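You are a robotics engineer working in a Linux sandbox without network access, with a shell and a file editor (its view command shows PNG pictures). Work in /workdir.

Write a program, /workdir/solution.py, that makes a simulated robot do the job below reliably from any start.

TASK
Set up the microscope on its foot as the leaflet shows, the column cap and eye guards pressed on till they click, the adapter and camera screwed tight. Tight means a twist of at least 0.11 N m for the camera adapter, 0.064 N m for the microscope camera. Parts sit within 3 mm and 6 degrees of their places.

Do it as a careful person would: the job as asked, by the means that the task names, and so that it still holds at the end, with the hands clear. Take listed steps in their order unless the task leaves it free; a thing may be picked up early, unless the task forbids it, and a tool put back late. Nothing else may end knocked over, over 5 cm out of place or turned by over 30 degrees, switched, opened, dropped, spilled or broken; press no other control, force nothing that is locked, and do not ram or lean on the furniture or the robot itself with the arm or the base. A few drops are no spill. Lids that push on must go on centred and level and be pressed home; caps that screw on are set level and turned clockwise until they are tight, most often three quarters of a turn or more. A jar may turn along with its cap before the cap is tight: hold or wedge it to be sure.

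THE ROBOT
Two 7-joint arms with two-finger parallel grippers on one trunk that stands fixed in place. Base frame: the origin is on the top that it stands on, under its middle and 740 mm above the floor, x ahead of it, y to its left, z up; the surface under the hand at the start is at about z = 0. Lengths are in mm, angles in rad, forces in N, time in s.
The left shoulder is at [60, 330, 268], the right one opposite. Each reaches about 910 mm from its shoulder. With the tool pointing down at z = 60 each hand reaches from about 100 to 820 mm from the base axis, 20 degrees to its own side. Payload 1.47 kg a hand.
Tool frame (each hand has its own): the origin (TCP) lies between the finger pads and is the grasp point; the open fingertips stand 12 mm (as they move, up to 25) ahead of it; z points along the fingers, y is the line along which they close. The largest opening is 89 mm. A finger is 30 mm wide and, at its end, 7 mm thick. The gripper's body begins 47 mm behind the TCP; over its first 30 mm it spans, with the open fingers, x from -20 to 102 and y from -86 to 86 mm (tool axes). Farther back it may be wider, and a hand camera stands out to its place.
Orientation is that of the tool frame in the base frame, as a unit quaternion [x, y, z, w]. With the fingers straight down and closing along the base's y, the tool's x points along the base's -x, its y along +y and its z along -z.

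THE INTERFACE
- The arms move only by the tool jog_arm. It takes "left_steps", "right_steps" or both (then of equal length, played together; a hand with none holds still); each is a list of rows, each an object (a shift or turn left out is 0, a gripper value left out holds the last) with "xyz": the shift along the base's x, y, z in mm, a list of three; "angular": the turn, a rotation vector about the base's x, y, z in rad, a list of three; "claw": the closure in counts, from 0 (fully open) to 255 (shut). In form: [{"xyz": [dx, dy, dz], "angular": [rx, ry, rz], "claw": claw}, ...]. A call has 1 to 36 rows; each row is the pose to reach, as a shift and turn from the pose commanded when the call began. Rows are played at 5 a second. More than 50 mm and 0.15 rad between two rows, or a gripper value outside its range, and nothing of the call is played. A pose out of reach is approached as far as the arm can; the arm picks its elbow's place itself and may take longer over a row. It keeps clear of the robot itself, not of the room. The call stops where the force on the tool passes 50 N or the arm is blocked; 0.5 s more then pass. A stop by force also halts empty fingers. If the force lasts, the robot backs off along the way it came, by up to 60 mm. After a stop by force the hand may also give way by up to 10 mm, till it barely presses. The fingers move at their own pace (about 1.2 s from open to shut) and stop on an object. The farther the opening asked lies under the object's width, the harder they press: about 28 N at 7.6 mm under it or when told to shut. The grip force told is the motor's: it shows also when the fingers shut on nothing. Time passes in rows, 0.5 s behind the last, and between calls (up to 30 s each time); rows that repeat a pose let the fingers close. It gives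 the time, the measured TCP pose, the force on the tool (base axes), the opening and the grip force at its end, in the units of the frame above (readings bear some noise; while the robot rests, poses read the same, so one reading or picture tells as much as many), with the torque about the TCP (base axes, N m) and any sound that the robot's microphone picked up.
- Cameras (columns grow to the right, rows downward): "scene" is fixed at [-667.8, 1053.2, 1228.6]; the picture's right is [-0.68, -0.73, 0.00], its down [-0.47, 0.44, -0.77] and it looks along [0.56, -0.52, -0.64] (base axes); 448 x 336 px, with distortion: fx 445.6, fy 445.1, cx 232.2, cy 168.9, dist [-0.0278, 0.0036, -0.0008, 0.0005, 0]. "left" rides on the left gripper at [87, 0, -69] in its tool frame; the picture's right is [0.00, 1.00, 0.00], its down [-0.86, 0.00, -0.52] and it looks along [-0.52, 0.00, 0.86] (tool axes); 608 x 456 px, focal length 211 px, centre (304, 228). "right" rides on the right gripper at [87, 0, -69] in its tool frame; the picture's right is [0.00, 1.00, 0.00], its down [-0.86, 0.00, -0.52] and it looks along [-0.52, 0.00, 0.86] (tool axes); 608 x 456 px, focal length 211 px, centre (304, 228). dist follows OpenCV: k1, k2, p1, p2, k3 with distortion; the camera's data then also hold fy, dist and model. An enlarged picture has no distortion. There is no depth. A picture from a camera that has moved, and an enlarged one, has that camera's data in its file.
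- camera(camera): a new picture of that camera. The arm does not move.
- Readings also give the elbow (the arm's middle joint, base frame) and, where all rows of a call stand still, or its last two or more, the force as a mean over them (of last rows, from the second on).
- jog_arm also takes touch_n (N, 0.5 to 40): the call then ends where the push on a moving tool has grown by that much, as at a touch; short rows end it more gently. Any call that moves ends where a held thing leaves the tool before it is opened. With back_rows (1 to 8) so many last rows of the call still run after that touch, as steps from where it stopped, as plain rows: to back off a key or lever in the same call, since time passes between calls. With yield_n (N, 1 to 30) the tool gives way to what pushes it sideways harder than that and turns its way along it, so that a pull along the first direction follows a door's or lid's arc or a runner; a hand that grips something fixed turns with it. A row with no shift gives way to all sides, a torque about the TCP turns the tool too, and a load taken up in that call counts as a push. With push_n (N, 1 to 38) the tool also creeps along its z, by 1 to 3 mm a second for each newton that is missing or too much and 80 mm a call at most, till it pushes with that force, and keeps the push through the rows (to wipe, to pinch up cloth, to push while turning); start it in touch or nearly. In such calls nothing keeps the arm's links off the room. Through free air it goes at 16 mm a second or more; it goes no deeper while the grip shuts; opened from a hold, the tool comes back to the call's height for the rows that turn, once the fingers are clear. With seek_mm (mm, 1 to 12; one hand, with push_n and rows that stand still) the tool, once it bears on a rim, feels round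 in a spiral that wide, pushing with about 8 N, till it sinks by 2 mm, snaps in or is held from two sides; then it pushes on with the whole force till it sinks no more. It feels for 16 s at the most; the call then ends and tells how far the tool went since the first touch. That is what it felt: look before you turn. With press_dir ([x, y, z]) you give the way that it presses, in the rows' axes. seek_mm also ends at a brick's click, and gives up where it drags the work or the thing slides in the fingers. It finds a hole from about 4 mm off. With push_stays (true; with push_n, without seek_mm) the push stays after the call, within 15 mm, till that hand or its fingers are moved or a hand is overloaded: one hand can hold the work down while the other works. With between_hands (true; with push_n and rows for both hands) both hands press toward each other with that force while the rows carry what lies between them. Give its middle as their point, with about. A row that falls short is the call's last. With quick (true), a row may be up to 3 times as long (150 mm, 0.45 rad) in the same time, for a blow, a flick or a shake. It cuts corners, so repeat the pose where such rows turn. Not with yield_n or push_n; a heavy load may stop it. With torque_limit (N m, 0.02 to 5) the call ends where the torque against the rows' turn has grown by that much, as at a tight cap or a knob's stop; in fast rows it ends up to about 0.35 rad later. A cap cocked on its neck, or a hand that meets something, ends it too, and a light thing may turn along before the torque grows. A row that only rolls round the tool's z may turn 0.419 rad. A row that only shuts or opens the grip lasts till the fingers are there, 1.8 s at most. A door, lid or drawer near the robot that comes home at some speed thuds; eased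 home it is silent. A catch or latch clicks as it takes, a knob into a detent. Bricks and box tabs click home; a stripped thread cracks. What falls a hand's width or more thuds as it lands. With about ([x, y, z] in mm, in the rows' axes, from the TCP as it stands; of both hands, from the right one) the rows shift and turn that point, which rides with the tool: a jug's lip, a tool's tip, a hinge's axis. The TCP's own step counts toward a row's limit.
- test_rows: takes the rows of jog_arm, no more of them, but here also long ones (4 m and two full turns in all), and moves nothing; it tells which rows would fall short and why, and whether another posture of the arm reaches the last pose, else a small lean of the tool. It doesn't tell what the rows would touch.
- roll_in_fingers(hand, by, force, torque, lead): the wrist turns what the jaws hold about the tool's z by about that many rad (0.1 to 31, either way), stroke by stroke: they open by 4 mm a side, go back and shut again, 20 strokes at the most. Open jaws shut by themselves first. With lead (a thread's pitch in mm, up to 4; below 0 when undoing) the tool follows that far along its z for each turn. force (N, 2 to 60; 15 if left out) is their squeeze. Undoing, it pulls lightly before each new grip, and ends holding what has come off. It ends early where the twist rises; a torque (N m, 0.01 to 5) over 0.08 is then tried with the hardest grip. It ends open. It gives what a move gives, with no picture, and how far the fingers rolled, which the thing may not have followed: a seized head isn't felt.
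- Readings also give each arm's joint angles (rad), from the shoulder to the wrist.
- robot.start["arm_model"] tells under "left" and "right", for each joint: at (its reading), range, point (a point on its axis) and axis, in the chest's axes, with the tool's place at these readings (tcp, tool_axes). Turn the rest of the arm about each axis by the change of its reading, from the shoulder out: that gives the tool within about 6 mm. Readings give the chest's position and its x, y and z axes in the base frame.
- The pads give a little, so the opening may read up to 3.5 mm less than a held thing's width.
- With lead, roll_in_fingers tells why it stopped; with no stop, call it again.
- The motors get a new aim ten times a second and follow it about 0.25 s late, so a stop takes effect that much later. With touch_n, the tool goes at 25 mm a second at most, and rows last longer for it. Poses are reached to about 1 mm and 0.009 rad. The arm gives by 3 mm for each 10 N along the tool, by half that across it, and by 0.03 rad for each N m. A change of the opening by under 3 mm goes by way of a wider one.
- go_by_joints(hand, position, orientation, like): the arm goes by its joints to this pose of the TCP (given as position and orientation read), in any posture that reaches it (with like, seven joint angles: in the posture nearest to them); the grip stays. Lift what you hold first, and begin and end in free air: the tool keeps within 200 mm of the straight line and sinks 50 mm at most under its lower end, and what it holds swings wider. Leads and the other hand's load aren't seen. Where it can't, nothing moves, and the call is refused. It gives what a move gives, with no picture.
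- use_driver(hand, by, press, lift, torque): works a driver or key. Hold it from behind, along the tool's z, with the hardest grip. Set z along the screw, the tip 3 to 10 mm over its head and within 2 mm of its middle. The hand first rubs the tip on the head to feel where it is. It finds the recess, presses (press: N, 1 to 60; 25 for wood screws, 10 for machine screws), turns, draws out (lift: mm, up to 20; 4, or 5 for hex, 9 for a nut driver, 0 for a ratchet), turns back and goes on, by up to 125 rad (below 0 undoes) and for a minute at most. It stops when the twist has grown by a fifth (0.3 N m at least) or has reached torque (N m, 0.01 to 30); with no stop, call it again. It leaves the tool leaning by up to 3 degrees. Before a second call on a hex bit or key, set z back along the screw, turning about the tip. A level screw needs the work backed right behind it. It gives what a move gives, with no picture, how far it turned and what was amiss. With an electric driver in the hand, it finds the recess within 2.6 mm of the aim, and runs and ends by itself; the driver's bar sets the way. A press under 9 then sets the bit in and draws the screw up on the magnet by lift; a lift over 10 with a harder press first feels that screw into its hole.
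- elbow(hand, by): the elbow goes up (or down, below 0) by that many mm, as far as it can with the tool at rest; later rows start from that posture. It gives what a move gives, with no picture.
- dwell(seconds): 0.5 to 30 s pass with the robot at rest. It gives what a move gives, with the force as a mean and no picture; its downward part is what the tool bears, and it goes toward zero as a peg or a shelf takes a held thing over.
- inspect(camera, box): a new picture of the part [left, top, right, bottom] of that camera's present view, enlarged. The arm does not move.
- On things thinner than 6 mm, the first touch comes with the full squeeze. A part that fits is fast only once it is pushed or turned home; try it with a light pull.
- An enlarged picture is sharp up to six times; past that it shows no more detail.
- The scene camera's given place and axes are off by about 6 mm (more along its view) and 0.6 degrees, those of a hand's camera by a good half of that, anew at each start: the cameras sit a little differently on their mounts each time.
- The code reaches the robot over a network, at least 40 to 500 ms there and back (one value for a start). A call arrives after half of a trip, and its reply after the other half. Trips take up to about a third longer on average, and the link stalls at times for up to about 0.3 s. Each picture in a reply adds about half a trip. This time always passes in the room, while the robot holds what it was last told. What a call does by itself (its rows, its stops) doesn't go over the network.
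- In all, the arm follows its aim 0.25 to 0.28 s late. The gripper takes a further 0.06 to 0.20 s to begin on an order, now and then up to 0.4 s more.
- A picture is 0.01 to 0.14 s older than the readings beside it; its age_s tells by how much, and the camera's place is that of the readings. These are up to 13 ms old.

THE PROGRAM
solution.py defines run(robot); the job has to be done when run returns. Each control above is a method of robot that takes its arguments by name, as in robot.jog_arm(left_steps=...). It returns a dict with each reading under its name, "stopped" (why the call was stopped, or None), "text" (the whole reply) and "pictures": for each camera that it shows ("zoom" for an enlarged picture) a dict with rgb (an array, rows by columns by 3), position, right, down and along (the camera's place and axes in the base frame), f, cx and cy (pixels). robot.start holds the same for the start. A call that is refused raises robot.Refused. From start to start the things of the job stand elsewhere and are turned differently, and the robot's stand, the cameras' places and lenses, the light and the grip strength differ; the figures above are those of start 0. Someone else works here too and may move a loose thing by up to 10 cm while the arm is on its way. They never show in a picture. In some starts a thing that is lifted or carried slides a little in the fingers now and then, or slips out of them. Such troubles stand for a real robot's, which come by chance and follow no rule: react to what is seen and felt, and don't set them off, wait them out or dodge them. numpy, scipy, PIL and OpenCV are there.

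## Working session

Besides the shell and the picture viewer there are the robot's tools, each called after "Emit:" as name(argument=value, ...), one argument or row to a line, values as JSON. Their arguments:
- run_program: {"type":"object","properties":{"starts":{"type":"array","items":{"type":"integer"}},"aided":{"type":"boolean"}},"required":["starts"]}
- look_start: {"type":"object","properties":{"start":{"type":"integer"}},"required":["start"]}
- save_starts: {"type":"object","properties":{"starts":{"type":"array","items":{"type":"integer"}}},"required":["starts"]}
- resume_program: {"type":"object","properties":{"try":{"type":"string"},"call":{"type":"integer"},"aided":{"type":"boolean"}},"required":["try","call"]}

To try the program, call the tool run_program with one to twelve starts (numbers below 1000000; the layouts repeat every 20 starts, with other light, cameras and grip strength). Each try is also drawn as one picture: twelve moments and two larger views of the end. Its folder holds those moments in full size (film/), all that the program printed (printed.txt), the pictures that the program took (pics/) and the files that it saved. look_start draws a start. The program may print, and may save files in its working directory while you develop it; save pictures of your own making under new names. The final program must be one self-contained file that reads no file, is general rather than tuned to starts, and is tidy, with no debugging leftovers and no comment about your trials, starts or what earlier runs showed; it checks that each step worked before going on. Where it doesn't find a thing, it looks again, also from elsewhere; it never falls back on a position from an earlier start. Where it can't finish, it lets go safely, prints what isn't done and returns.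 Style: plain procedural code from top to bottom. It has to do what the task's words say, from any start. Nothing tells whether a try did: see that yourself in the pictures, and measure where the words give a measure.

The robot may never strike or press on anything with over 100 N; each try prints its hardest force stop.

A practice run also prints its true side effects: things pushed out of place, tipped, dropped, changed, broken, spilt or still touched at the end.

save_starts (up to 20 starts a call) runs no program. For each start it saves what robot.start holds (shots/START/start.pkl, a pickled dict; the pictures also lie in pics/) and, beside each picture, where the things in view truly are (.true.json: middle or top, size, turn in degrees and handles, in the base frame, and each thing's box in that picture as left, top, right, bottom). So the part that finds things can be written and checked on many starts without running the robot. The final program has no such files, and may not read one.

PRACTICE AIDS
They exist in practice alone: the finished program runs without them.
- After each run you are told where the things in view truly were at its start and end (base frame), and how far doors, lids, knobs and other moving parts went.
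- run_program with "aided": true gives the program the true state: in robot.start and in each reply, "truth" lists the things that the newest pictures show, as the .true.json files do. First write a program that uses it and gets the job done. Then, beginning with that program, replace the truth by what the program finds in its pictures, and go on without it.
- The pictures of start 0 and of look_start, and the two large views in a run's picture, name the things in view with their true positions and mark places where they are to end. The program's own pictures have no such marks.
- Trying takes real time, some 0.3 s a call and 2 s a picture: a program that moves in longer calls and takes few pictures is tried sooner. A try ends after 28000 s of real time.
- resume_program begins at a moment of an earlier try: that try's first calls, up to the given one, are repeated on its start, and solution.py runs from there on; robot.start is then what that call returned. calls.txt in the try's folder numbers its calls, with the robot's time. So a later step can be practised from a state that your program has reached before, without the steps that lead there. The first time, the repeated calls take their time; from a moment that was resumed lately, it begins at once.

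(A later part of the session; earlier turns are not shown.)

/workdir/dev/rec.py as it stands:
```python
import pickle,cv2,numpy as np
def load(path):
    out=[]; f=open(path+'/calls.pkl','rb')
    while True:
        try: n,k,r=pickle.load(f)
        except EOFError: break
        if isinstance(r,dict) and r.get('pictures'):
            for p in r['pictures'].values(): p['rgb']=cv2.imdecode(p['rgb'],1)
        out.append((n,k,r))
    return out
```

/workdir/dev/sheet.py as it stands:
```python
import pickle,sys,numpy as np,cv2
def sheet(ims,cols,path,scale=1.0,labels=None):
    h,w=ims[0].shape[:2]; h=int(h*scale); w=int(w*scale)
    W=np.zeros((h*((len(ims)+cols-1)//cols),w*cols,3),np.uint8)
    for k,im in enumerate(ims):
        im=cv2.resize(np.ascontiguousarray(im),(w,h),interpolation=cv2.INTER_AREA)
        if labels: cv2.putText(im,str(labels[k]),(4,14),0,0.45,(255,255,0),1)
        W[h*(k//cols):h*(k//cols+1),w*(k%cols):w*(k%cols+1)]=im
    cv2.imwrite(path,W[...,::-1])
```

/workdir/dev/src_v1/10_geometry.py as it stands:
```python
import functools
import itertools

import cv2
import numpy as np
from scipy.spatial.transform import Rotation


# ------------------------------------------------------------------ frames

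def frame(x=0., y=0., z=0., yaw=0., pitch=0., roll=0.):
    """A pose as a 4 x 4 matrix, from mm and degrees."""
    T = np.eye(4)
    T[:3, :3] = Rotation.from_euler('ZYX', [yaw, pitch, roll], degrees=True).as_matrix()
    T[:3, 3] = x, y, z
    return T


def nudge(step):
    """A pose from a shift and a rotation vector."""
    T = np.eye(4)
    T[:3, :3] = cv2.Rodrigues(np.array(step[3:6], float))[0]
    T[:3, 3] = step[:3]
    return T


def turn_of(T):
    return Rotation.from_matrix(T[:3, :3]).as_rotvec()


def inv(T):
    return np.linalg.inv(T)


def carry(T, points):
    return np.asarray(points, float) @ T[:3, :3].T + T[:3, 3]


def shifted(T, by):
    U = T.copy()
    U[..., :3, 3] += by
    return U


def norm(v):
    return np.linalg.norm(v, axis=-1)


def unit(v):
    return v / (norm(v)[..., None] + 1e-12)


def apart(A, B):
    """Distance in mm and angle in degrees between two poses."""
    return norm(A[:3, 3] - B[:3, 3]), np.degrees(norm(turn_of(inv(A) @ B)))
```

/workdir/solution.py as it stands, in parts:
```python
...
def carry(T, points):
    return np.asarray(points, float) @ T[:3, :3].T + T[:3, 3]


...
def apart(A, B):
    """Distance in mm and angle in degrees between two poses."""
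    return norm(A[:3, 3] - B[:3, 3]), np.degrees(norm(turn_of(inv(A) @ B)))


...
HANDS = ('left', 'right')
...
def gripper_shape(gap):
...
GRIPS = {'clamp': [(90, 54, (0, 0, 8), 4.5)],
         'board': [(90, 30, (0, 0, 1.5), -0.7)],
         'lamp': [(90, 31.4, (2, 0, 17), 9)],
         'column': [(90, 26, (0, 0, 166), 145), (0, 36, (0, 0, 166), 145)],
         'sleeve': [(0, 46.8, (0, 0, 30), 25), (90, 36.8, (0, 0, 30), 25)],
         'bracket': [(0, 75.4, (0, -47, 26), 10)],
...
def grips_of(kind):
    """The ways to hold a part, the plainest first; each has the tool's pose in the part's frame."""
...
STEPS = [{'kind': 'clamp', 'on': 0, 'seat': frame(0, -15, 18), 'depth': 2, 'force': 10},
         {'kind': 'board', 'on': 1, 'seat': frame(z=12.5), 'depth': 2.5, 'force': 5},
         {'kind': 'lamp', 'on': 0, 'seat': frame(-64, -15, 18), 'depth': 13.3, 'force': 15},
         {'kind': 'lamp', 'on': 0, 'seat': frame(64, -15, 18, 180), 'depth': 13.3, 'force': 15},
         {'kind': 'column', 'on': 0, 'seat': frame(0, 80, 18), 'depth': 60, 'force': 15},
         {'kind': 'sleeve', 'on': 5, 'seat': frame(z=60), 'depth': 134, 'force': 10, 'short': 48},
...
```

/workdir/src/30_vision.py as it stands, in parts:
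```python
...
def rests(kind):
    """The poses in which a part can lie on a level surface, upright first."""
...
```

```bash
cd /workdir && cat > dev/e6.py <<'EOF'
from data import *
for kind in ('cap','clamp','lamp'):
    print(kind,[(round(np.degrees(np.arccos(-g['tool'][2,2]))),round(float(carry(g['tool'],np.concatenate([s['hull'] for s in gripper_shape(round(g['width']))]))[:,2].min()),1)) for g in grips_of(kind,on_table=True)])
for kind in GRIPS: print(kind,[np.round(p[2,:3],2).tolist() for p in rests(kind)])
out,states=pickle.load(open('dev/rp_015_start18.pkl','rb'))
s=states[268]; T=s['things']; B=[t for t in T if t['kind']=='foot']; B[0]['on']=None
for step in STEPS[:12]:
    goal=B[step['on']]['pose']@step['seat']
    t=min([t for t in T if t['kind']==step['kind']],key=lambda t:apart(t['pose'],goal)[0]); t['pose']=goal; t['on']=B[step['on']]; t.pop('held',None); B.append(t)
C=load('runs/015_start18'); s['built']=B; s['f']={h:C[0][2]['pictures'][h]['f'] for h in HANDS}
pickle.dump(s,open('dev/state_18_268.pkl','wb'))
EOF
python dev/e6.py
cat > dev/mk.sh <<'EOF'
#!/bin/bash
# mk.sh [state file] [stop at len(built)] [extra.py]
cd /workdir; { cat src/*.py; [ -n "$1" ] && echo "STATE = '/workdir/$1'"; [ -n "$2" ] && echo "STOP = $2"; [ -n "$3" ] && cat $3; cat dev/hook.py; } > solution.py; python -m py_compile solution.py && python -m pyflakes solution.py 2>/dev/null | head
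EOF
chmod +x dev/mk.sh; dev/mk.sh dev/state_18_268.pkl
```

```text
cap [(0, 1.5), (15, 1.5), (15, 1.5), (30, 1.5), (30, 1.5), (45, 1.5), (45, -3.9)]
clamp [(0, 1.5), (15, 1.5), (15, 1.5), (30, 1.5), (30, 1.5), (45, 1.5), (45, -5.7)]
lamp [(0, 1.5), (0, 1.5), (15, 1.5), (15, 1.5), (15, 1.5), (15, 1.5), (30, 1.5), (30, 1.5), (30, 1.5), (30, 1.5), (45, 1.5), (45, -3.9), (45, 1.5), (45, -3.9)]
clamp [[0.0, 0.0, 1.0], [-0.0, 0.0, -1.0], [0.0, -1.0, 0.0], [-1.0, 0.0, 0.0]]
board [[0.0, 0.0, 1.0], [-0.02, 0.0, -1.0], [0.0, -1.0, 0.0], [-0.0, 1.0, 0.0], [1.0, -0.0, 0.0], [-1.0, 0.0, 0.0]]
lamp [[0.0, 0.0, 1.0], [0.97, -0.0, -0.23], [-0.01, 0.98, -0.19], [0.01, -0.98, -0.19], [-0.97, 0.0, 0.24], [-0.5, -0.87, -0.0], [0.52, 0.77, -0.37], [0.52, -0.77, -0.38]]
column [[0.0, 0.0, 1.0], [-0.0, 1.0, -0.0], [1.0, -0.0, -0.0], [-0.83, -0.56, 0.0], [-0.0, 0.0, -1.0]]
sleeve [[0.0, 0.0, 1.0], [-0.0, 0.0, -1.0], [0.0, -1.0, 0.0], [1.0, -0.0, 0.0]]
bracket [[0.0, 0.0, 1.0], [-0.0, 0.41, -0.91], [1.0, 0.0, 0.0], [-1.0, 0.0, 0.0], [-0.89, 0.0, -0.45], [0.9, -0.0, -0.44], [0.0, -1.0, 0.0], [0.38, -0.92, 0.0]]
cap [[0.0, 0.0, 1.0], [-0.0, 0.0, -1.0], [0.98, 0.2, 0.0]]
zoom [[0.0, 0.0, 1.0], [-0.0, 1.0, 0.0], [-0.79, -0.62, 0.0], [-0.79, 0.61, -0.0], [1.0, 0.0, 0.0], [0.94, -0.0, -0.33], [0.85, -0.39, 0.36], [-0.92, -0.08, 0.39], [-0.0, 0.0, -1.0], [-0.43, 0.43, -0.8]]
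head [[0.0, 0.0, 1.0], [-0.0, -0.24, -0.97], [-0.0, 0.89, 0.46], [-0.72, 0.0, 0.69], [0.72, -0.0, 0.69], [0.92, -0.33, -0.23], [-0.87, -0.32, -0.37], [-0.92, -0.39, 0.0], [0.91, -0.33, 0.26], [0.0, 0.57, -0.82], [0.0, -1.0, 0.0]]
eyepiece [[0.0, 0.0, 1.0], [0.2, 0.98, 0.0], [-0.0, 0.0, -1.0]]
guard [[0.0, 0.0, 1.0], [-0.0, 0.0, -1.0], [0.2, 0.98, 0.0]]
adapter [[0.0, 0.0, 1.0], [-0.0, 0.0, -1.0], [-0.2, -0.98, 0.0], [-0.15, -0.76, -0.63]]
camera [[0.0, 0.0, 1.0], [-0.0, 0.0, -1.0], [-1.0, 0.0, -0.0], [0.85, -0.0, 0.53], [-0.24, 0.57, 0.79], [-0.57, 0.24, 0.79], [0.71, -0.71, 0.0]]
```

Emit:
resume_program(
  try="015_start18",
  call=268,
  aided=true,
)

```text
start 18: the program ran to its end; ended at 1117 s after 186 calls; force stops 1, the hardest at 50 N; side effects: none; picture: runs/017_start18/film.png
truly, at the start (base frame, mm): microscope foot middle [375.0, 9.0, 39.0], turned -91.0 degrees; board clamp middle [530.0, 146.0, 8.0], turned 12.0 degrees; practice board middle [272.0, 205.0, 14.0], turned -90.0 degrees; spot lamp middle [455.0, 394.0, 34.0], turned 119.0 degrees; spot lamp middle [463.0, 248.0, 34.0], turned 32.0 degrees; microscope column middle [371.0, 302.0, 97.0], turned 176.0 degrees; spacer sleeve middle [202.0, 288.0, 18.0], turned -16.0 degrees; focus bracket middle [593.0, 2.0, 32.0], turned -18.0 degrees; zoom body middle [155.0, -153.0, 48.0], turned 162.0 degrees; prism head middle [422.0, -163.0, 35.0], turned -73.0 degrees; microscope eyepiece middle [352.0, -277.0, 25.0], turned 160.0 degrees; microscope eyepiece middle [448.0, -499.0, 25.0], turned 54.0 degrees; column cap middle [470.0, 330.0, 7.0], turned -107.0 degrees; eye guard middle [215.0, -479.0, 7.0], turned -147.0 degrees; eye guard middle [386.0, -360.0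, 7.0], turned 11.0 degrees; camera adapter middle [174.0, -272.0, 18.0], turned -80.0 degrees
truly, at the end (base frame, mm): microscope foot middle [375.0, 9.0, 39.0], turned -91.0 degrees; board clamp middle [361.0, 9.0, 26.0], turned 89.0 degrees; practice board middle [361.0, 10.0, 32.0], turned -91.0 degrees; spot lamp middle [360.0, -48.0, 52.0], turned 88.0 degrees; spot lamp middle [361.0, 66.0, 52.0], turned -91.0 degrees; microscope column middle [455.0, 8.0, 115.0], turned 89.0 degrees; spacer sleeve middle [455.0, 8.0, 96.0], turned -91.0 degrees; focus bracket middle [401.0, 8.0, 145.0], turned -91.0 degrees; zoom body middle [359.0, 8.0, 151.0], turned 88.0 degrees; prism head middle [455.0, 254.0, 35.0], turned -142.0 degrees; microscope eyepiece middle [407.0, 266.0, 64.0], turned -79.0 degrees; microscope eyepiece middle [455.0, 304.0, 64.0], turned -88.0 degrees; column cap middle [454.0, 8.0, 211.0], turned 149.0 degrees; eye guard middle [446.0, 316.0, 86.0], turned 112.0 degrees; eye guard middle [397.0, 278.0, 86.0], turned 147.0 degrees; camera adapter middle [472.0, 233.0, 66.0], turned 28.0 degrees
 File "solution.py", line 1496, in run
    while len(built) <= len(STEPS) and do_step(robot, STEPS[len(built) - 1]):
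                                       ~~~~~~~^^^^^^^^^^^^^^^^^^^^^^^^^^^^^^
  File "solution.py", line 1546, in do_step
    ok = _do_step(robot, step)
  File "solution.py", line 1438, in do_step
    put_aside(robot, hand, thing)
    ~~~~~~~~~^^^^^^^^^^^^^^^^^^^^
  File "solution.py", line 1307, in put_aside
    _, k = best_stance(hand, poses @ inv(thing['held']), thing['width'] + 10, np.array([0, 0, 40.]),
                                         ~~~~~^^^^^^^^
KeyError: 'held'
```

```bash
cd /workdir; cut -c1-260 runs/017_start18/log.txt | sed 's/; the commanded pose.*//; s/stopped in row//' | head -150
```

```text
0 t597 STEP 13 guard
0 t597 PLAN guard 0.38 right [-0.0, -0.0, 27.1][-90.0, 0.0, 180.0] None
1 t599 elbow right [1.06, -0.34, 0.24, 2.26, -0.56, 1.11, -1.61] [24.8, -369.9, 560.7]
3 t608 travel right [385.7, -360.7, 102.1][-3.9, 0.0, -180.0] True None [-1.9, -0.33, 0.1] [0.24, -0.28, -0.35, 2.72, -0.15, 0.7, 0.09]
4 t608 seen guard [386.1, -360.7, -0.0][92.4, -0.0, 0.0] 0.95 (0.45 6.24)
7 t616 gripped [0.35, -0.23, 0.0] 33.4 27.6 [0.0, 0.3, -0.7]
10 t627 travel right [279.3, -20.9, 301.3][179.1, 35.1, -179.9] True None [0.34, 0.48, 0.6] [1.08, -0.53, 0.14, 2.45, -0.57, 1.07, -1.66]
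12 t628   held guard [-0.2, 0.1, -0.1][-0.0, 0.1, -0.0] 0.88
12 t628   measured head [0.4, -2.4, -0.4][-1.5, 0.1, 0.8] 0.82
12 t628   measured eyepiece [-0.0, -0.4, -0.1][0.0, -0.0, -0.1] 0.85
16 t636 aligned [0.15, -0.22, 8.1] [-0.7, -0.18, -0.37] [0.01, 0.02, 0.02] 33.4 
17 t638 touch [-0.15, 0.7, -0.24] [0.71, 0.21, 0.59] [0.03, -0.08, 0.01] 33.4 heard: snap |  7 (right hand): the force on the tool changed by as much as was asked
17 t638 RELEASE [301.5, -20.2, 264.0][-92.7, 0.2, 35.4] 33.4 heard: snap |  7 (right hand): the force on the tool changed by as much as was asked
20 t641   measured head [-0.2, -0.0, -0.1][-0.0, 0.1, 0.0] 0.83
20 t641   measured eyepiece [-0.0, -0.0, 0.2][-0.0, 0.0, -0.3] 0.67
20 t641   seated guard [0.0, 0.1, -0.1][0.0, -0.1, -0.2] 0.9
20 t641 STEP 14 guard
20 t641 PLAN guard 0.95 right [-0.0, -0.0, 27.1][-90.0, 0.0, 180.0] None
23 t656 travel right [214.3, -478.8, 102.1][-86.8, 0.0, 180.0] True None [0.23, -0.78, -3.0] [-0.48, -0.82, -0.38, 3.06, -0.35, 0.9, 0.99]
25 t657 seen guard [215.3, -479.1, 0.0][3.0, 0.0, 0.0] 0.95 (1.02 0.25)
28 t666 gripped [0.95, 0.19, 0.2] 35.0 27.4 [-0.1, -0.2, 1.2]
32 t682 travel right [277.7, 42.9, 300.1][-131.6, 24.5, -152.8] True None [-1.63, -1.32, 2.02] [1.2, -0.3, 0.12, 2.26, -0.65, 1.13, -2.3]
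34 t682   held guard [-0.2, 0.1, -0.3][0.0, 0.1, 0.0] 0.88
34 t682   measured head [0.0, 0.7, -0.3][0.0, -0.0, 0.2] 0.86
34 t682   measured eyepiece [0.0, -0.2, 0.0][-0.0, 0.0, -0.2] 0.87
37 t688 aligned [-0.04, 0.1, 8.11] [-0.12, 0.14, 0.72] [-0.0, -0.0, -0.04] 35.0 
38 t690 touch [0.08, 0.31, 0.27] [-0.07, 0.34, 0.97] [-0.01, 0.03, 0.01] 35.0 heard: snap |  7 (right hand): the force on the tool changed by as much as was asked
38 t690 RELEASE [304.1, 41.8, 264.0][-53.4, -24.2, 27.3] 35.0 heard: snap |  7 (right hand): the force on the tool changed by as much as was asked
41 t693   measured head [0.1, 0.3, -0.3][-0.1, 0.1, 0.2] 0.86
41 t693   measured eyepiece [-0.0, -0.0, 0.2][-0.0, 0.0, -0.0] 0.76
41 t693   seated guard [0.2, -0.1, 0.6][2.2, -0.1, -0.3] 0.9
41 t693 STEP 15 adapter
41 t693 PLAN adapter 3.2 right [-0.0, 2.6, 30.5][-90.0, 30.0, -180.0] (adapter [610.0, -10.0, 0.0][-150.0, 0.0, 0.0])
43 t714 travel right [170.7, -272.8, 105.5][27.1, 30.0, -180.0] True None [0.6, -1.45, -0.64] [0.4, -0.57, 0.07, 2.92, 0.03, 1.32, -0.04]
44 t714 seen adapter [172.9, -272.3, 0.0][114.5, -0.0, 0.0] 0.76 (0.65 2.55)
46 t721 gripped [-0.62, 0.19, -0.46] 31.3 27.8 [0.0, 0.6, 0.8]
49 t730 travel right [611.6, -12.6, 65.1][120.1, 29.9, -179.8] True None [-2.0, 2.99, -0.69] [0.57, 0.84, 0.18, 1.34, -0.71, 1.18, -1.05]
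51 t731   held adapter [1.4, 0.2, -1.7][0.0, -1.2, 0.0] 0.88
52 t736 set down adapter [610.9, -11.3, 1.0][-150.1, -0.2, 0.1]  13 (right hand): the force on the tool changed by as much as was asked
54 t739 PLAN adapter 0.14 right [-0.0, -0.0, 36.3][-90.0, 0.0, 180.0] None
55 t742 travel right [610.0, -10.0, 111.3][120.0, 0.0, -180.0] True None [0.2, 0.9, 1.2] [0.24, 0.72, 0.41, 1.4, -0.3, 1.08, -1.4]
56 t742 seen adapter [611.3, -12.5, -0.0][-145.0, 0.0, -0.0] 0.79 (2.81 4.98)
59 t751 gripped [0.27, 0.28, 0.43] 31.8 28.1 [0.8, -0.1, 0.0]
62 t758 travel right [379.5, 7.2, 288.5][177.3, 1.4, 179.8] True None [-1.32, 1.74, 1.32] [0.17, -0.08, 0.63, 1.94, 0.03, 1.24, -2.3]
64 t759   held adapter [1.9, 0.2, -2.1][0.1, -1.3, -0.0] 0.9
64 t759   measured zoom [-0.0, 0.0, 0.0][0.0, 0.0, 0.0] 0.0
64 t759   measured head [-0.1, -0.6, 0.7][0.2, 0.3, -0.4] 0.88
67 t764 aligned [-0.01, -0.19, 10.56] [-0.61, 0.46, -1.31] [0.0, -0.03, -0.03] 31.8 
68 t767 touch [-0.58, -0.77, 5.05] [0.3, -0.07, 1.0] [0.04, -0.07, 0.03] 31.8  8 (right hand): the force on the tool changed by as much as was asked
69 t769 push [-1.01, -0.72, 4.94] [2.02, -2.1, 8.25] [-0.02, -0.2, -0.07] 31.8 
71 t778 turned [378.0, 7.2, 271.8][-1.5, -2.3, -179.9] [-0.1, 0.03, 0.0] [2.4, -0.9, 5.3] (2.27 -3.84) 
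77 t797 turned [378.7, 8.2, 271.3][0.2, -1.9, 180.0] [-0.09, 0.13, 0.01] [-5.0, -0.4, 6.0] (2.27 -3.84) 
83 t817 turned [377.5, 8.3, 271.0][1.5, -2.6, 179.7] [0.04, 0.07, -0.02] [-2.2, 0.3, 3.6] (2.27 -3.84) 
89 t837 turned [377.6, 8.6, 270.7][3.0, -3.1, 179.7] [0.04, 0.11, 0.02] [-0.7, -0.6, 5.1] (2.27 -3.84) 
95 t856 turned [377.7, 7.7, 269.0][4.4, -2.7, 179.6] [-0.04, 0.07, 0.02] [0.3, 0.0, 4.9] (2.27 -3.66) 
101 t875 turned [377.6, 7.4, 267.9][5.6, -2.9, 179.6] [-0.15, -0.04, 0.15] [0.5, -2.0, 4.7] (2.27 -3.66) 
106 t886 turned [380.4, 8.0, 268.2][-178.0, 1.1, -179.8] [0.09, -0.04, -0.06] [-0.6, 0.9, 1.4] (5.41 -0.7)  3 (right hand): the torque grew by the amount asked
106 t886 RELEASE [379.9, 8.0, 233.5][-88.0, -0.2, 2.2] 31.5  3 (right hand): the torque grew by the amount asked
109 t889   measured zoom [-0.0, 0.0, 0.0][0.0, 0.0, 0.0] 0.0
109 t889   measured head [0.3, -0.7, -0.0][1.2, -0.3, 0.1] 0.93
109 t889   seated adapter [0.0, -0.9, 1.8][1.7, -0.1, 0.1] 0.88
109 t889 STEP 16 camera
109 t889 PLAN camera 0.61 right [-0.0, -0.0, 39.0][-90.0, 0.0, 180.0] None
112 t904 travel right [304.3, -392.2, 114.0][-38.6, -0.0, -180.0] True None [1.1, 0.26, -0.98] [-0.46, -0.63, 0.25, 2.94, 0.2, 0.83, 0.28]
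113 t904 seen camera [304.2, -392.2, -0.0][51.8, -0.0, -0.0] 0.82 (0.12 0.38)
116 t912 gripped [-0.32, 0.05, -0.28] 46.0 27.3 [-0.4, -0.9, 0.9]
119 t921 travel right [377.3, 7.4, 320.1][90.7, -0.1, 179.2] True None [2.26, -1.57, -0.39] [0.19, -0.08, 0.6, 1.86, 0.04, 1.34, -0.81]
121 t922   held camera [0.8, 0.0, -0.0][0.7, -0.1, 0.1] 0.79
121 t922   measured head [-0.1, 0.2, -0.0][-0.2, -0.0, 0.2] 0.9
121 t922   measured adapter [-1.1, 1.0, 0.7][0.4, 0.2, -0.1] 0.78
123 t927 aligned [-0.37, 0.32, 8.23] [1.09, -0.92, 0.02] [0.0, -0.04, -0.04] 46.0 
124 t929 touch [0.75, -0.11, -0.05] [0.43, -0.32, 3.51] [0.15, -0.01, -0.04] 46.0 
126 t938 turned [378.0, 9.7, 304.0][-87.1, -0.5, -179.0] [-0.13, 0.06, 0.02] [-1.9, -1.2, 4.2] (0.7 -5.24) 
132 t957 turned [377.7, 9.9, 303.9][-86.2, -0.1, -178.9] [0.02, 0.04, -0.01] [-1.4, 1.5, 4.1] (0.7 -5.24) 
138 t977 turned [377.8, 9.6, 303.0][-85.2, -0.1, -178.6] [-0.08, 0.02, 0.01] [0.3, -1.0, 4.0] (0.7 -5.24) 
144 t996 turned [377.6, 9.7, 300.8][-83.8, -0.2, -178.6] [-0.3, 0.28, 0.01] [-0.6, 0.6, 5.1] (0.7 -5.24) 
150 t1016 turned [377.6, 8.9, 300.5][-82.9, -0.4, -178.6] [-0.06, 0.41, -0.02] [-0.8, 2.2, 3.2] (0.7 -5.24) 
156 t1036 turned [378.6, 9.1, 299.7][-81.9, -0.2, -179.0] [-0.07, 0.14, 0.1] [-0.8, 0.6, 5.7] (0.7 -5.24) 
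161 t1047 turned [378.3, 7.8, 299.5][95.1, -0.4, 179.0] [0.03, 0.04, -0.08] [0.0, 0.4, -0.4] (3.84 -2.09)  2 (right hand): the torque grew by the amount asked
161 t1047 RELEASE [378.8, 9.1, 260.8][-175.7, 1.0, -0.3] 45.8  2 (right hand): the torque grew by the amount asked
164 t1050   measured head [-0.1, -0.2, 0.1][-0.6, -0.0, 0.2] 0.91
164 t1050   measured adapter [0.1, -0.1, 0.0][0.0, -0.0, -0.0] 0.85
164 t1050   seated camera [0.1, 0.3, -2.4][4.3, -0.7, -1.0] 0.92
164 t1050 PLAN camera 0.09 right [-0.0, -0.0, 39.0][-90.0, 0.0, 180.0] None
165 t1056 travel right [377.2, 7.5, 352.4][94.5, -1.0, 179.4] True None [-0.01, 0.15, -0.5] [0.38, -0.07, 0.41, 1.76, 0.03, 1.43, -0.86]
167 t1060 gripped [0.07, -0.31, 0.79] 46.3 27.5 [-0.5, 0.1, 0.0]
169 t1064 travel right [377.3, 8.2, 322.1][89.9, -0.2, 178.5] True None [0.52, 0.63, -1.24] [0.39, -0.07, 0.42, 1.85, 0.02, 1.34, -0.77]
171 t1065   held camera [0.3, -0.1, 0.0][0.5, -1.2, -0.4] 0.82
171 t1065   measured head [4.2, -1.8, 1.0][-3.4, -0.1, 0.6] 0.5
171 t1065   measured adapter [0.4, 0.6, 0.1][-0.0, -0.0, -0.0] 0.52
172 t1074 travel right [350.4, -280.4, 74.8][135.2, -1.2, -179.8] False  20 (right hand): the force on the tool passed its limit at 50 N (the readings are from after the stop)
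175 t1087 travel right [620.0, 10.6, 74.8][-89.8, -1.2, -179.8] False None [3.98, 2.24, 18.48] [0.43, 0.8, 0.19, 1.28, -0.18, 1.07, 2.22]
177 t1093 untangled right [241.3, -619.7, 399.9][-89.8, 0.1, 179.9] [-0.98, -0.43, -0.02, 1.96, -0.01, 1.61, 0.57]
179 t1102 travel right [620.0, 10.6, 74.8][-89.8, -1.2, -179.8] False None [2.58, 1.54, 16.78] [0.17, 0.88, 0.6, 1.27, -0.52, 1.14, 2.39]
181 t1110 travel right [469.6, 229.6, 74.8][45.2, -1.2, -179.8] True None [1.01, 2.28, 4.98] [0.51, 1.14, 0.9, 1.01, -0.85, 1.29, 0.48]
183 t1110   held camera [2.7, 0.3, -10.7][0.1, -12.0, 0.3] 0.59
184 t1113 set down camera [468.5, 228.7, 46.3][135.0, 0.4, 9.1] stops so far: 1, the hardest at 50 N |  2 (right hand): the force on the tool changed by as much as was asked
186 t1117 Traceback (most recent call last):
  File "solution.py", line 1537, in run
    try: _run(_rec[0])
         ~~~~^^^^^^^^^
  File "solution.py", line 1496, in run
    while len(built) <= len(STEPS) and do_step(robot, STEPS[len(built) - 1]):
                                       ~~~~~~~^^^^^^^^^^^^^^^^^^^^^^^^^^^^^^
  File "solution.py", line 1546, in do_step
    ok = _do_step(robot, step)
  File "solution.py", line 1438, in do_step
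    put_aside(robot, hand, thing)
    ~~~~~~~~~^^^^^^^^^^^^^^^^^^^^
  File "solution.py", line 1307, in put_aside
    _, k = best_stance(hand, poses @ inv(thing['held']), thing['width'] + 10, np.array([0, 0, 40.]),
                                         ~~~~~^^^^^^^^
KeyError: 'held'

186 t1117 END real 822 cpu 47
```

```bash
cd /workdir && wc -l src/*.py dev/hook.py && cat dev/mk.sh dev/hook.py && cat src/00*.py src/10_geometry.py src/20_parts.py 2>/dev/null
```

```text
   57 src/10_geometry.py
  109 src/20_parts.py
  417 src/30_vision.py
  118 src/40_arms.py
  115 src/50_room.py
  188 src/60_plan.py
  217 src/70_look.py
  279 src/80_job.py
   52 dev/hook.py
 1552 total
#!/bin/bash
# mk.sh [state file] [stop at len(built)] [extra.py]
cd /workdir; { cat src/*.py; [ -n "$1" ] && echo "STATE = '/workdir/$1'"; [ -n "$2" ] && echo "STOP = $2"; [ -n "$3" ] && cat $3; cat dev/hook.py; } > solution.py; python -m py_compile solution.py && python -m pyflakes solution.py 2>/dev/null | head

# ---- dev hook
import pickle as _pk, time as _tm, traceback as _tb, builtins as _bi
class _Rec:
    def __init__(s, robot):
        s._r = robot; s.start = robot.start; s.Refused = robot.Refused; s.n = 0
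        s.f = open('calls.pkl', 'wb'); _pk.dump(('start', {}, s._pack(robot.start)), s.f)
    def _pack(s, r):
        r = dict(r)
        if r.get('pictures'):
            r['pictures'] = {k: {**p, 'rgb': cv2.imencode('.png', p['rgb'])[1]} for k, p in r['pictures'].items()}
        return r
    def __getattr__(s, name):
        def call(**k):
            s.n += 1
            try: r = getattr(s._r, name)(**k)
            except s.Refused as e:
                _pk.dump((name, k, ('refused', str(e))), s.f); s.f.flush(); note('REFUSED', name, e); raise
            _pk.dump((name, k, s._pack(r)), s.f); s.f.flush()
            return r
        return call
_log = []; _rec = []
def note(*a):
    def f(x):
        if isinstance(x, np.ndarray) and x.shape == (4, 4):
            return str(np.round(x[:3, 3], 1).tolist()) + str(np.round(Rotation.from_matrix(x[:3, :3]).as_euler('ZYX', degrees=True), 1).tolist())
        if isinstance(x, (np.ndarray, float, np.floating)): return str(np.round(np.asarray(x, float), 2).tolist())
        if isinstance(x, (tuple, list)): return '(' + ' '.join(map(f, x)) + ')'
        return str(x)
    _log[0].write('%d t%.0f ' % (_rec[0].n if _rec else 0, readings.get('time', 0)) + ' '.join(map(f, a)) + '\n'); _log[0].flush()
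def said():
    return ' | '.join(l for l in readings['text'].split('\n') if not l.startswith(('time', 'left', 'right', 'chest')))[:300]
_run = run
def run(robot):
    _log[:] = [open('log.txt', 'w')]; _rec[:] = [_Rec(robot)]; t = _tm.time(); c = _tm.process_time()
    try: _run(_rec[0])
    except Exception: note(_tb.format_exc()); print(_tb.format_exc()[-600:])
    note('END real %.0f cpu %.0f' % (_tm.time() - t, _tm.process_time() - c))
import copy as _cp, os as _os
_do_step = do_step
def do_step(robot, step):
    _pk.dump(dict(things=things, built=built, room=room, mounts=mounts, table_tints=table_tints,
                  f={h: robot.start['pictures'][h]['f'] for h in HANDS}), open('state_%d.pkl' % robot.n, 'wb'))
    note('STEP', len(built), step['kind'])
    ok = _do_step(robot, step)
    return ok and len(built) < globals().get('STOP', 99)
if globals().get('STATE'):
    def get_to_know(robot):
        s = _pk.load(open(STATE, 'rb'))
        things[:] = s['things']; built[:] = s['built']; room.update(s['room']); mounts.update(s['mounts']); table_tints.update(s['table_tints'])
        robot.start['pictures'] = {h: {'f': s['f'][h]} for h in HANDS}
        return True
import functools
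import itertools

import cv2
import numpy as np
from scipy.spatial import ConvexHull
from scipy.spatial.transform import Rotation


# ------------------------------------------------------------------ frames

def frame(x=0., y=0., z=0., yaw=0., pitch=0., roll=0.):
    """A pose as a 4 x 4 matrix, from mm and degrees."""
    T = np.eye(4)
    T[:3, :3] = Rotation.from_euler('ZYX', [yaw, pitch, roll], degrees=True).as_matrix()
    T[:3, 3] = x, y, z
    return T


def nudge(step):
    """A pose from a shift and a rotation vector."""
    T = np.eye(4)
    T[:3, :3] = cv2.Rodrigues(np.array(step[3:6], float))[0]
    T[:3, 3] = step[:3]
    return T


def turn_of(T):
    return Rotation.from_matrix(T[:3, :3]).as_rotvec()


def inv(T):
    return np.linalg.inv(T)


def carry(T, points):
    return np.asarray(points, float) @ T[:3, :3].T + T[:3, 3]


def shifted(T, by):
    U = T.copy()
    U[..., :3, 3] += by
    return U


def norm(v):
    return np.linalg.norm(v, axis=-1)


def unit(v):
    return v / (norm(v)[..., None] + 1e-12)


def apart(A, B):
    """Distance in mm and angle in degrees between two poses."""
    return norm(A[:3, 3] - B[:3, 3]), np.degrees(norm(turn_of(inv(A) @ B)))


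# ------------------------------------------------------------------ shapes

def outline(w, d, r, z):
    """36 points round a rectangle with rounded corners."""
    angle = (np.arange(4)[:, None] + np.linspace(0, 1, 9)) * np.pi / 2
    r = np.clip(r, 0.05, min(w, d) / 2 - 1e-3)
    x = np.array([[1], [-1], [-1], [1]]) * (w / 2 - r) + r * np.cos(angle)
    y = np.array([[1], [1], [-1], [-1]]) * (d / 2 - r) + r * np.sin(angle)
    return np.stack([x.ravel(), y.ravel(), np.full(36, float(z))], 1)


def block(shade, w, d, r, z0, z1, top=0., bottom=0., hole=None, at=np.eye(4)):
    """A rounded prism with bevels at its top and bottom, and points along its facets' edges.

    hole is (width, depth, corner radius, lead-in), open at the top.
    """
    rings = [(w - 2 * bottom, d - 2 * bottom, r - bottom, z0)] if bottom else []
    rings += [(w, d, r, z0 + bottom), (w, d, r, z1 - top)]
    if top:
        rings.append((w - 2 * top, d - 2 * top, r - top, z1))
    hull = np.concatenate([outline(*ring)[::2] for ring in rings])
    if hole:
        hw, hd, hr, lead = hole
        rings += [(hw + 2 * lead, hd + 2 * lead, hr + lead, z1), (hw, hd, hr, z1 - lead), (hw, hd, hr, z0)]
    corners = np.array([outline(*ring) for ring in rings])
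    along, up = np.roll(corners, -1, 1) - corners, corners[1:] - corners[:-1]
    sides = unit(np.cross(along[:-1] + along[1:], up))
    flat = np.broadcast_to([0., 0., 1.], (1, 36, 3))
    facets = np.concatenate([-flat, sides, flat])
    start, step, one, other = (np.concatenate(pair).reshape(-1, 3) for pair in (
        (corners, corners[:-1]), (along, up), (facets[:-1], sides), (facets[1:], np.roll(sides, 1, 1))))
    counts = (norm(step) / 2 + np.arange(len(step)) * 0.618 % 1).astype(int) * (norm(step) > 0.1)
    k = np.repeat(np.arange(len(step)), counts)
    share = (np.concatenate([np.arange(count) for count in counts]) + 0.5) / counts[k]
    points, turn = start[k] + share[:, None] * step[k], at[:3, :3].T
    ring = np.concatenate([np.arange(len(rings)), np.arange(1, len(rings))]).repeat(36)[k]
    return {'shade': shade, 'into': inv(at), 'size': (w, d, r, z0, z1), 'hole': hole, 'hull': carry(at, hull),
            'points': carry(at, points), 'tangents': unit(step[k]) @ turn, 'facets': (one[k] @ turn, other[k] @ turn),
            'in hole': (ring == len(rings) - 1) & bool(hole)}


def disc(shade, d, z0, z1, top=0., bottom=0., bore=None, at=np.eye(4)):
    """A round block; bore is (diameter, lead-in)."""
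    return block(shade, d, d, d / 2, z0, z1, top, bottom, bore and (bore[0], bore[0], bore[0] / 2, bore[1]), at)


def rod(shade, d, start, end, top=0.):
    at = frame(*start)
    at[:3, :3] = Rotation.align_vectors([np.subtract(end, start)], [[0, 0, 1]])[0].as_matrix()
    return disc(shade, d, 0, norm(np.subtract(end, start)), top, at=at)


def distance_to(shape, points):
    """Signed distance from points to a shape's blocks, their holes filled."""
    nearest = np.inf
    for solid in shape:
        w, d, r, z0, z1 = solid['size']
        local = carry(solid['into'], points)
        flat = np.abs(local[..., :2]) - [w / 2 - r, d / 2 - r]
        side = norm(np.maximum(flat, 0)) + np.minimum(flat.max(-1), 0) - r
        end = np.maximum(z0 - local[..., 2], local[..., 2] - z1)
        outside = np.hypot(np.maximum(side, 0), np.maximum(end, 0))
        nearest = np.minimum(nearest, outside + np.minimum(np.maximum(side, end), 0))
    return nearest


# The parts, each upright with its origin under the feature that it is fitted by.
BOTH = (1, -1)
TUBES = [frame(side * 31, -41, 60.4, roll=35) for side in BOTH]
SHAPES = {
    'foot': [block('white', 164, 220, 20, 0, 18, 2),
             block('white', 53, 43, 6, 18, 78, hole=(36.6, 26.6, 0.3, 2), at=frame(y=80)),
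             block('black', 90, 64, 3, 18, 20, hole=(81, 55, 0.3, 0.5), at=frame(y=-15))]
    + [block('metal', 8, 14, 1, 18, 31.3, 1, at=frame(side * 64, -15)) for side in BOTH],
    'clamp': [block('yellow', 80, 54, 3, 0, 12.5, 1, 1)]
    + [block('black', 10, 42.5, 1, 12.5, 15, at=frame(side * 31.4)) for side in BOTH]
    + [block('black', 10, 6, 1, 12.5, 15, at=frame(i * 23.2, j * 18.4)) for i in BOTH for j in BOTH],
    'board': [block('green', 52, 30, 1.5, 0, 1.6), block('metal', 19, 24, 0.3, 1.6, 3, at=frame(-13.5)),
              block('black', 12, 12, 0.2, 1.6, 2.6, at=frame(9))],
    'lamp': [block('black', 25.4, 31.4, 5, 0, 23, 1.5), rod('metal', 6.2, (0, 0, 23), (-3.9, 0, 43)),
             rod('metal', 6.2, (-3.9, 0, 43), (-0.9, 0, 57.2)), rod('metal', 6.2, (-0.9, 0, 57.2), (8.3, 0, 62.7)),
             rod('black', 15, (8.3, 0, 62.7), (22.5, 0, 51.6))],
    'column': [block('steel', 36, 26, 2, 0, 184, 1.5, 1.5), disc('metal', 14, 184, 194, 1.5),
               block('black', 5, 26.4, 0.2, 20, 170)],
    'sleeve': [block('blue', 46.8, 36.8, 4.3, 0, 36, hole=(36.8, 26.8, 0.3, 1.6))],
    'bracket': [block('white', 50.8, 40.4, 5, 0, 64, hole=(36.8, 26.6, 0.3, 0.1)),
                block('white', 44.3, 44.6, 3, 0, 44, 2, at=frame(y=-44)),
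                disc('white', 65.8, 0, 14.2, bore=(48, 2), at=frame(y=-95))]
    + [rod('black', 34.5, (side * 22, -42, 24), (side * 37.7, -42, 24), 2) for side in BOTH],
    'cap': [disc('black', 30, 0, 14, 2.7)],
    'zoom': [block('white', 54, 56, 7, 26.7, 83, 1.5, 1), disc('black', 46.6, 0, 26.7),
             block('metal', 32, 24, 2, 83, 96, 1.8)]
    + [rod('black', 24, (side * 27, 0, 42.4), (side * 37, 0, 42.4), 1.5) for side in BOTH],
    'head': [block('black', 53.8, 55.6, 3, 0, 15.3), block('white', 54, 72, 7, 15.3, 47.8, 3.9, 2, at=frame(y=8.3)),
             disc('metal', 22, 47.8, 55, 1.5, at=frame(y=22.4)), disc('black', 15.7, 55, 55.2, at=frame(y=22.4))]
    + [disc('black', 31.9, -22.9, 0, bore=(23.6, 1.5), at=tube) for tube in TUBES]
    + [disc('white', 38, -44, -22.9, 2.8, 3, at=tube) for tube in TUBES],
    'eyepiece': [disc('metal', 23, 0, 20, 0, 0.8), disc('black', 30.2, 20, 44, 0.8, 0.8),
                 disc('black', 26, 44, 49, 1.5), disc('lens', 17.6, 49, 49.2)],
    'guard': [disc('black', 35, 0, 14, bore=(26.6, 2.2))],
    'adapter': [disc('metal', 32, 0, 30, 1.5), disc('black', 23.8, 30, 34.5, 1)],
    'camera': [disc('black', 34, 0, 8), block('blue', 46, 46, 5, 8, 40, 1.5, 1.5)],
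}

# How many turns about its axis leave a part looking the same.
SYMMETRY = {'foot': 1, 'clamp': 2, 'board': 1, 'lamp': 1, 'column': 2, 'sleeve': 2, 'bracket': 1, 'cap': 24,
            'zoom': 2, 'head': 1, 'eyepiece': 24, 'guard': 24, 'adapter': 24, 'camera': 4}
```

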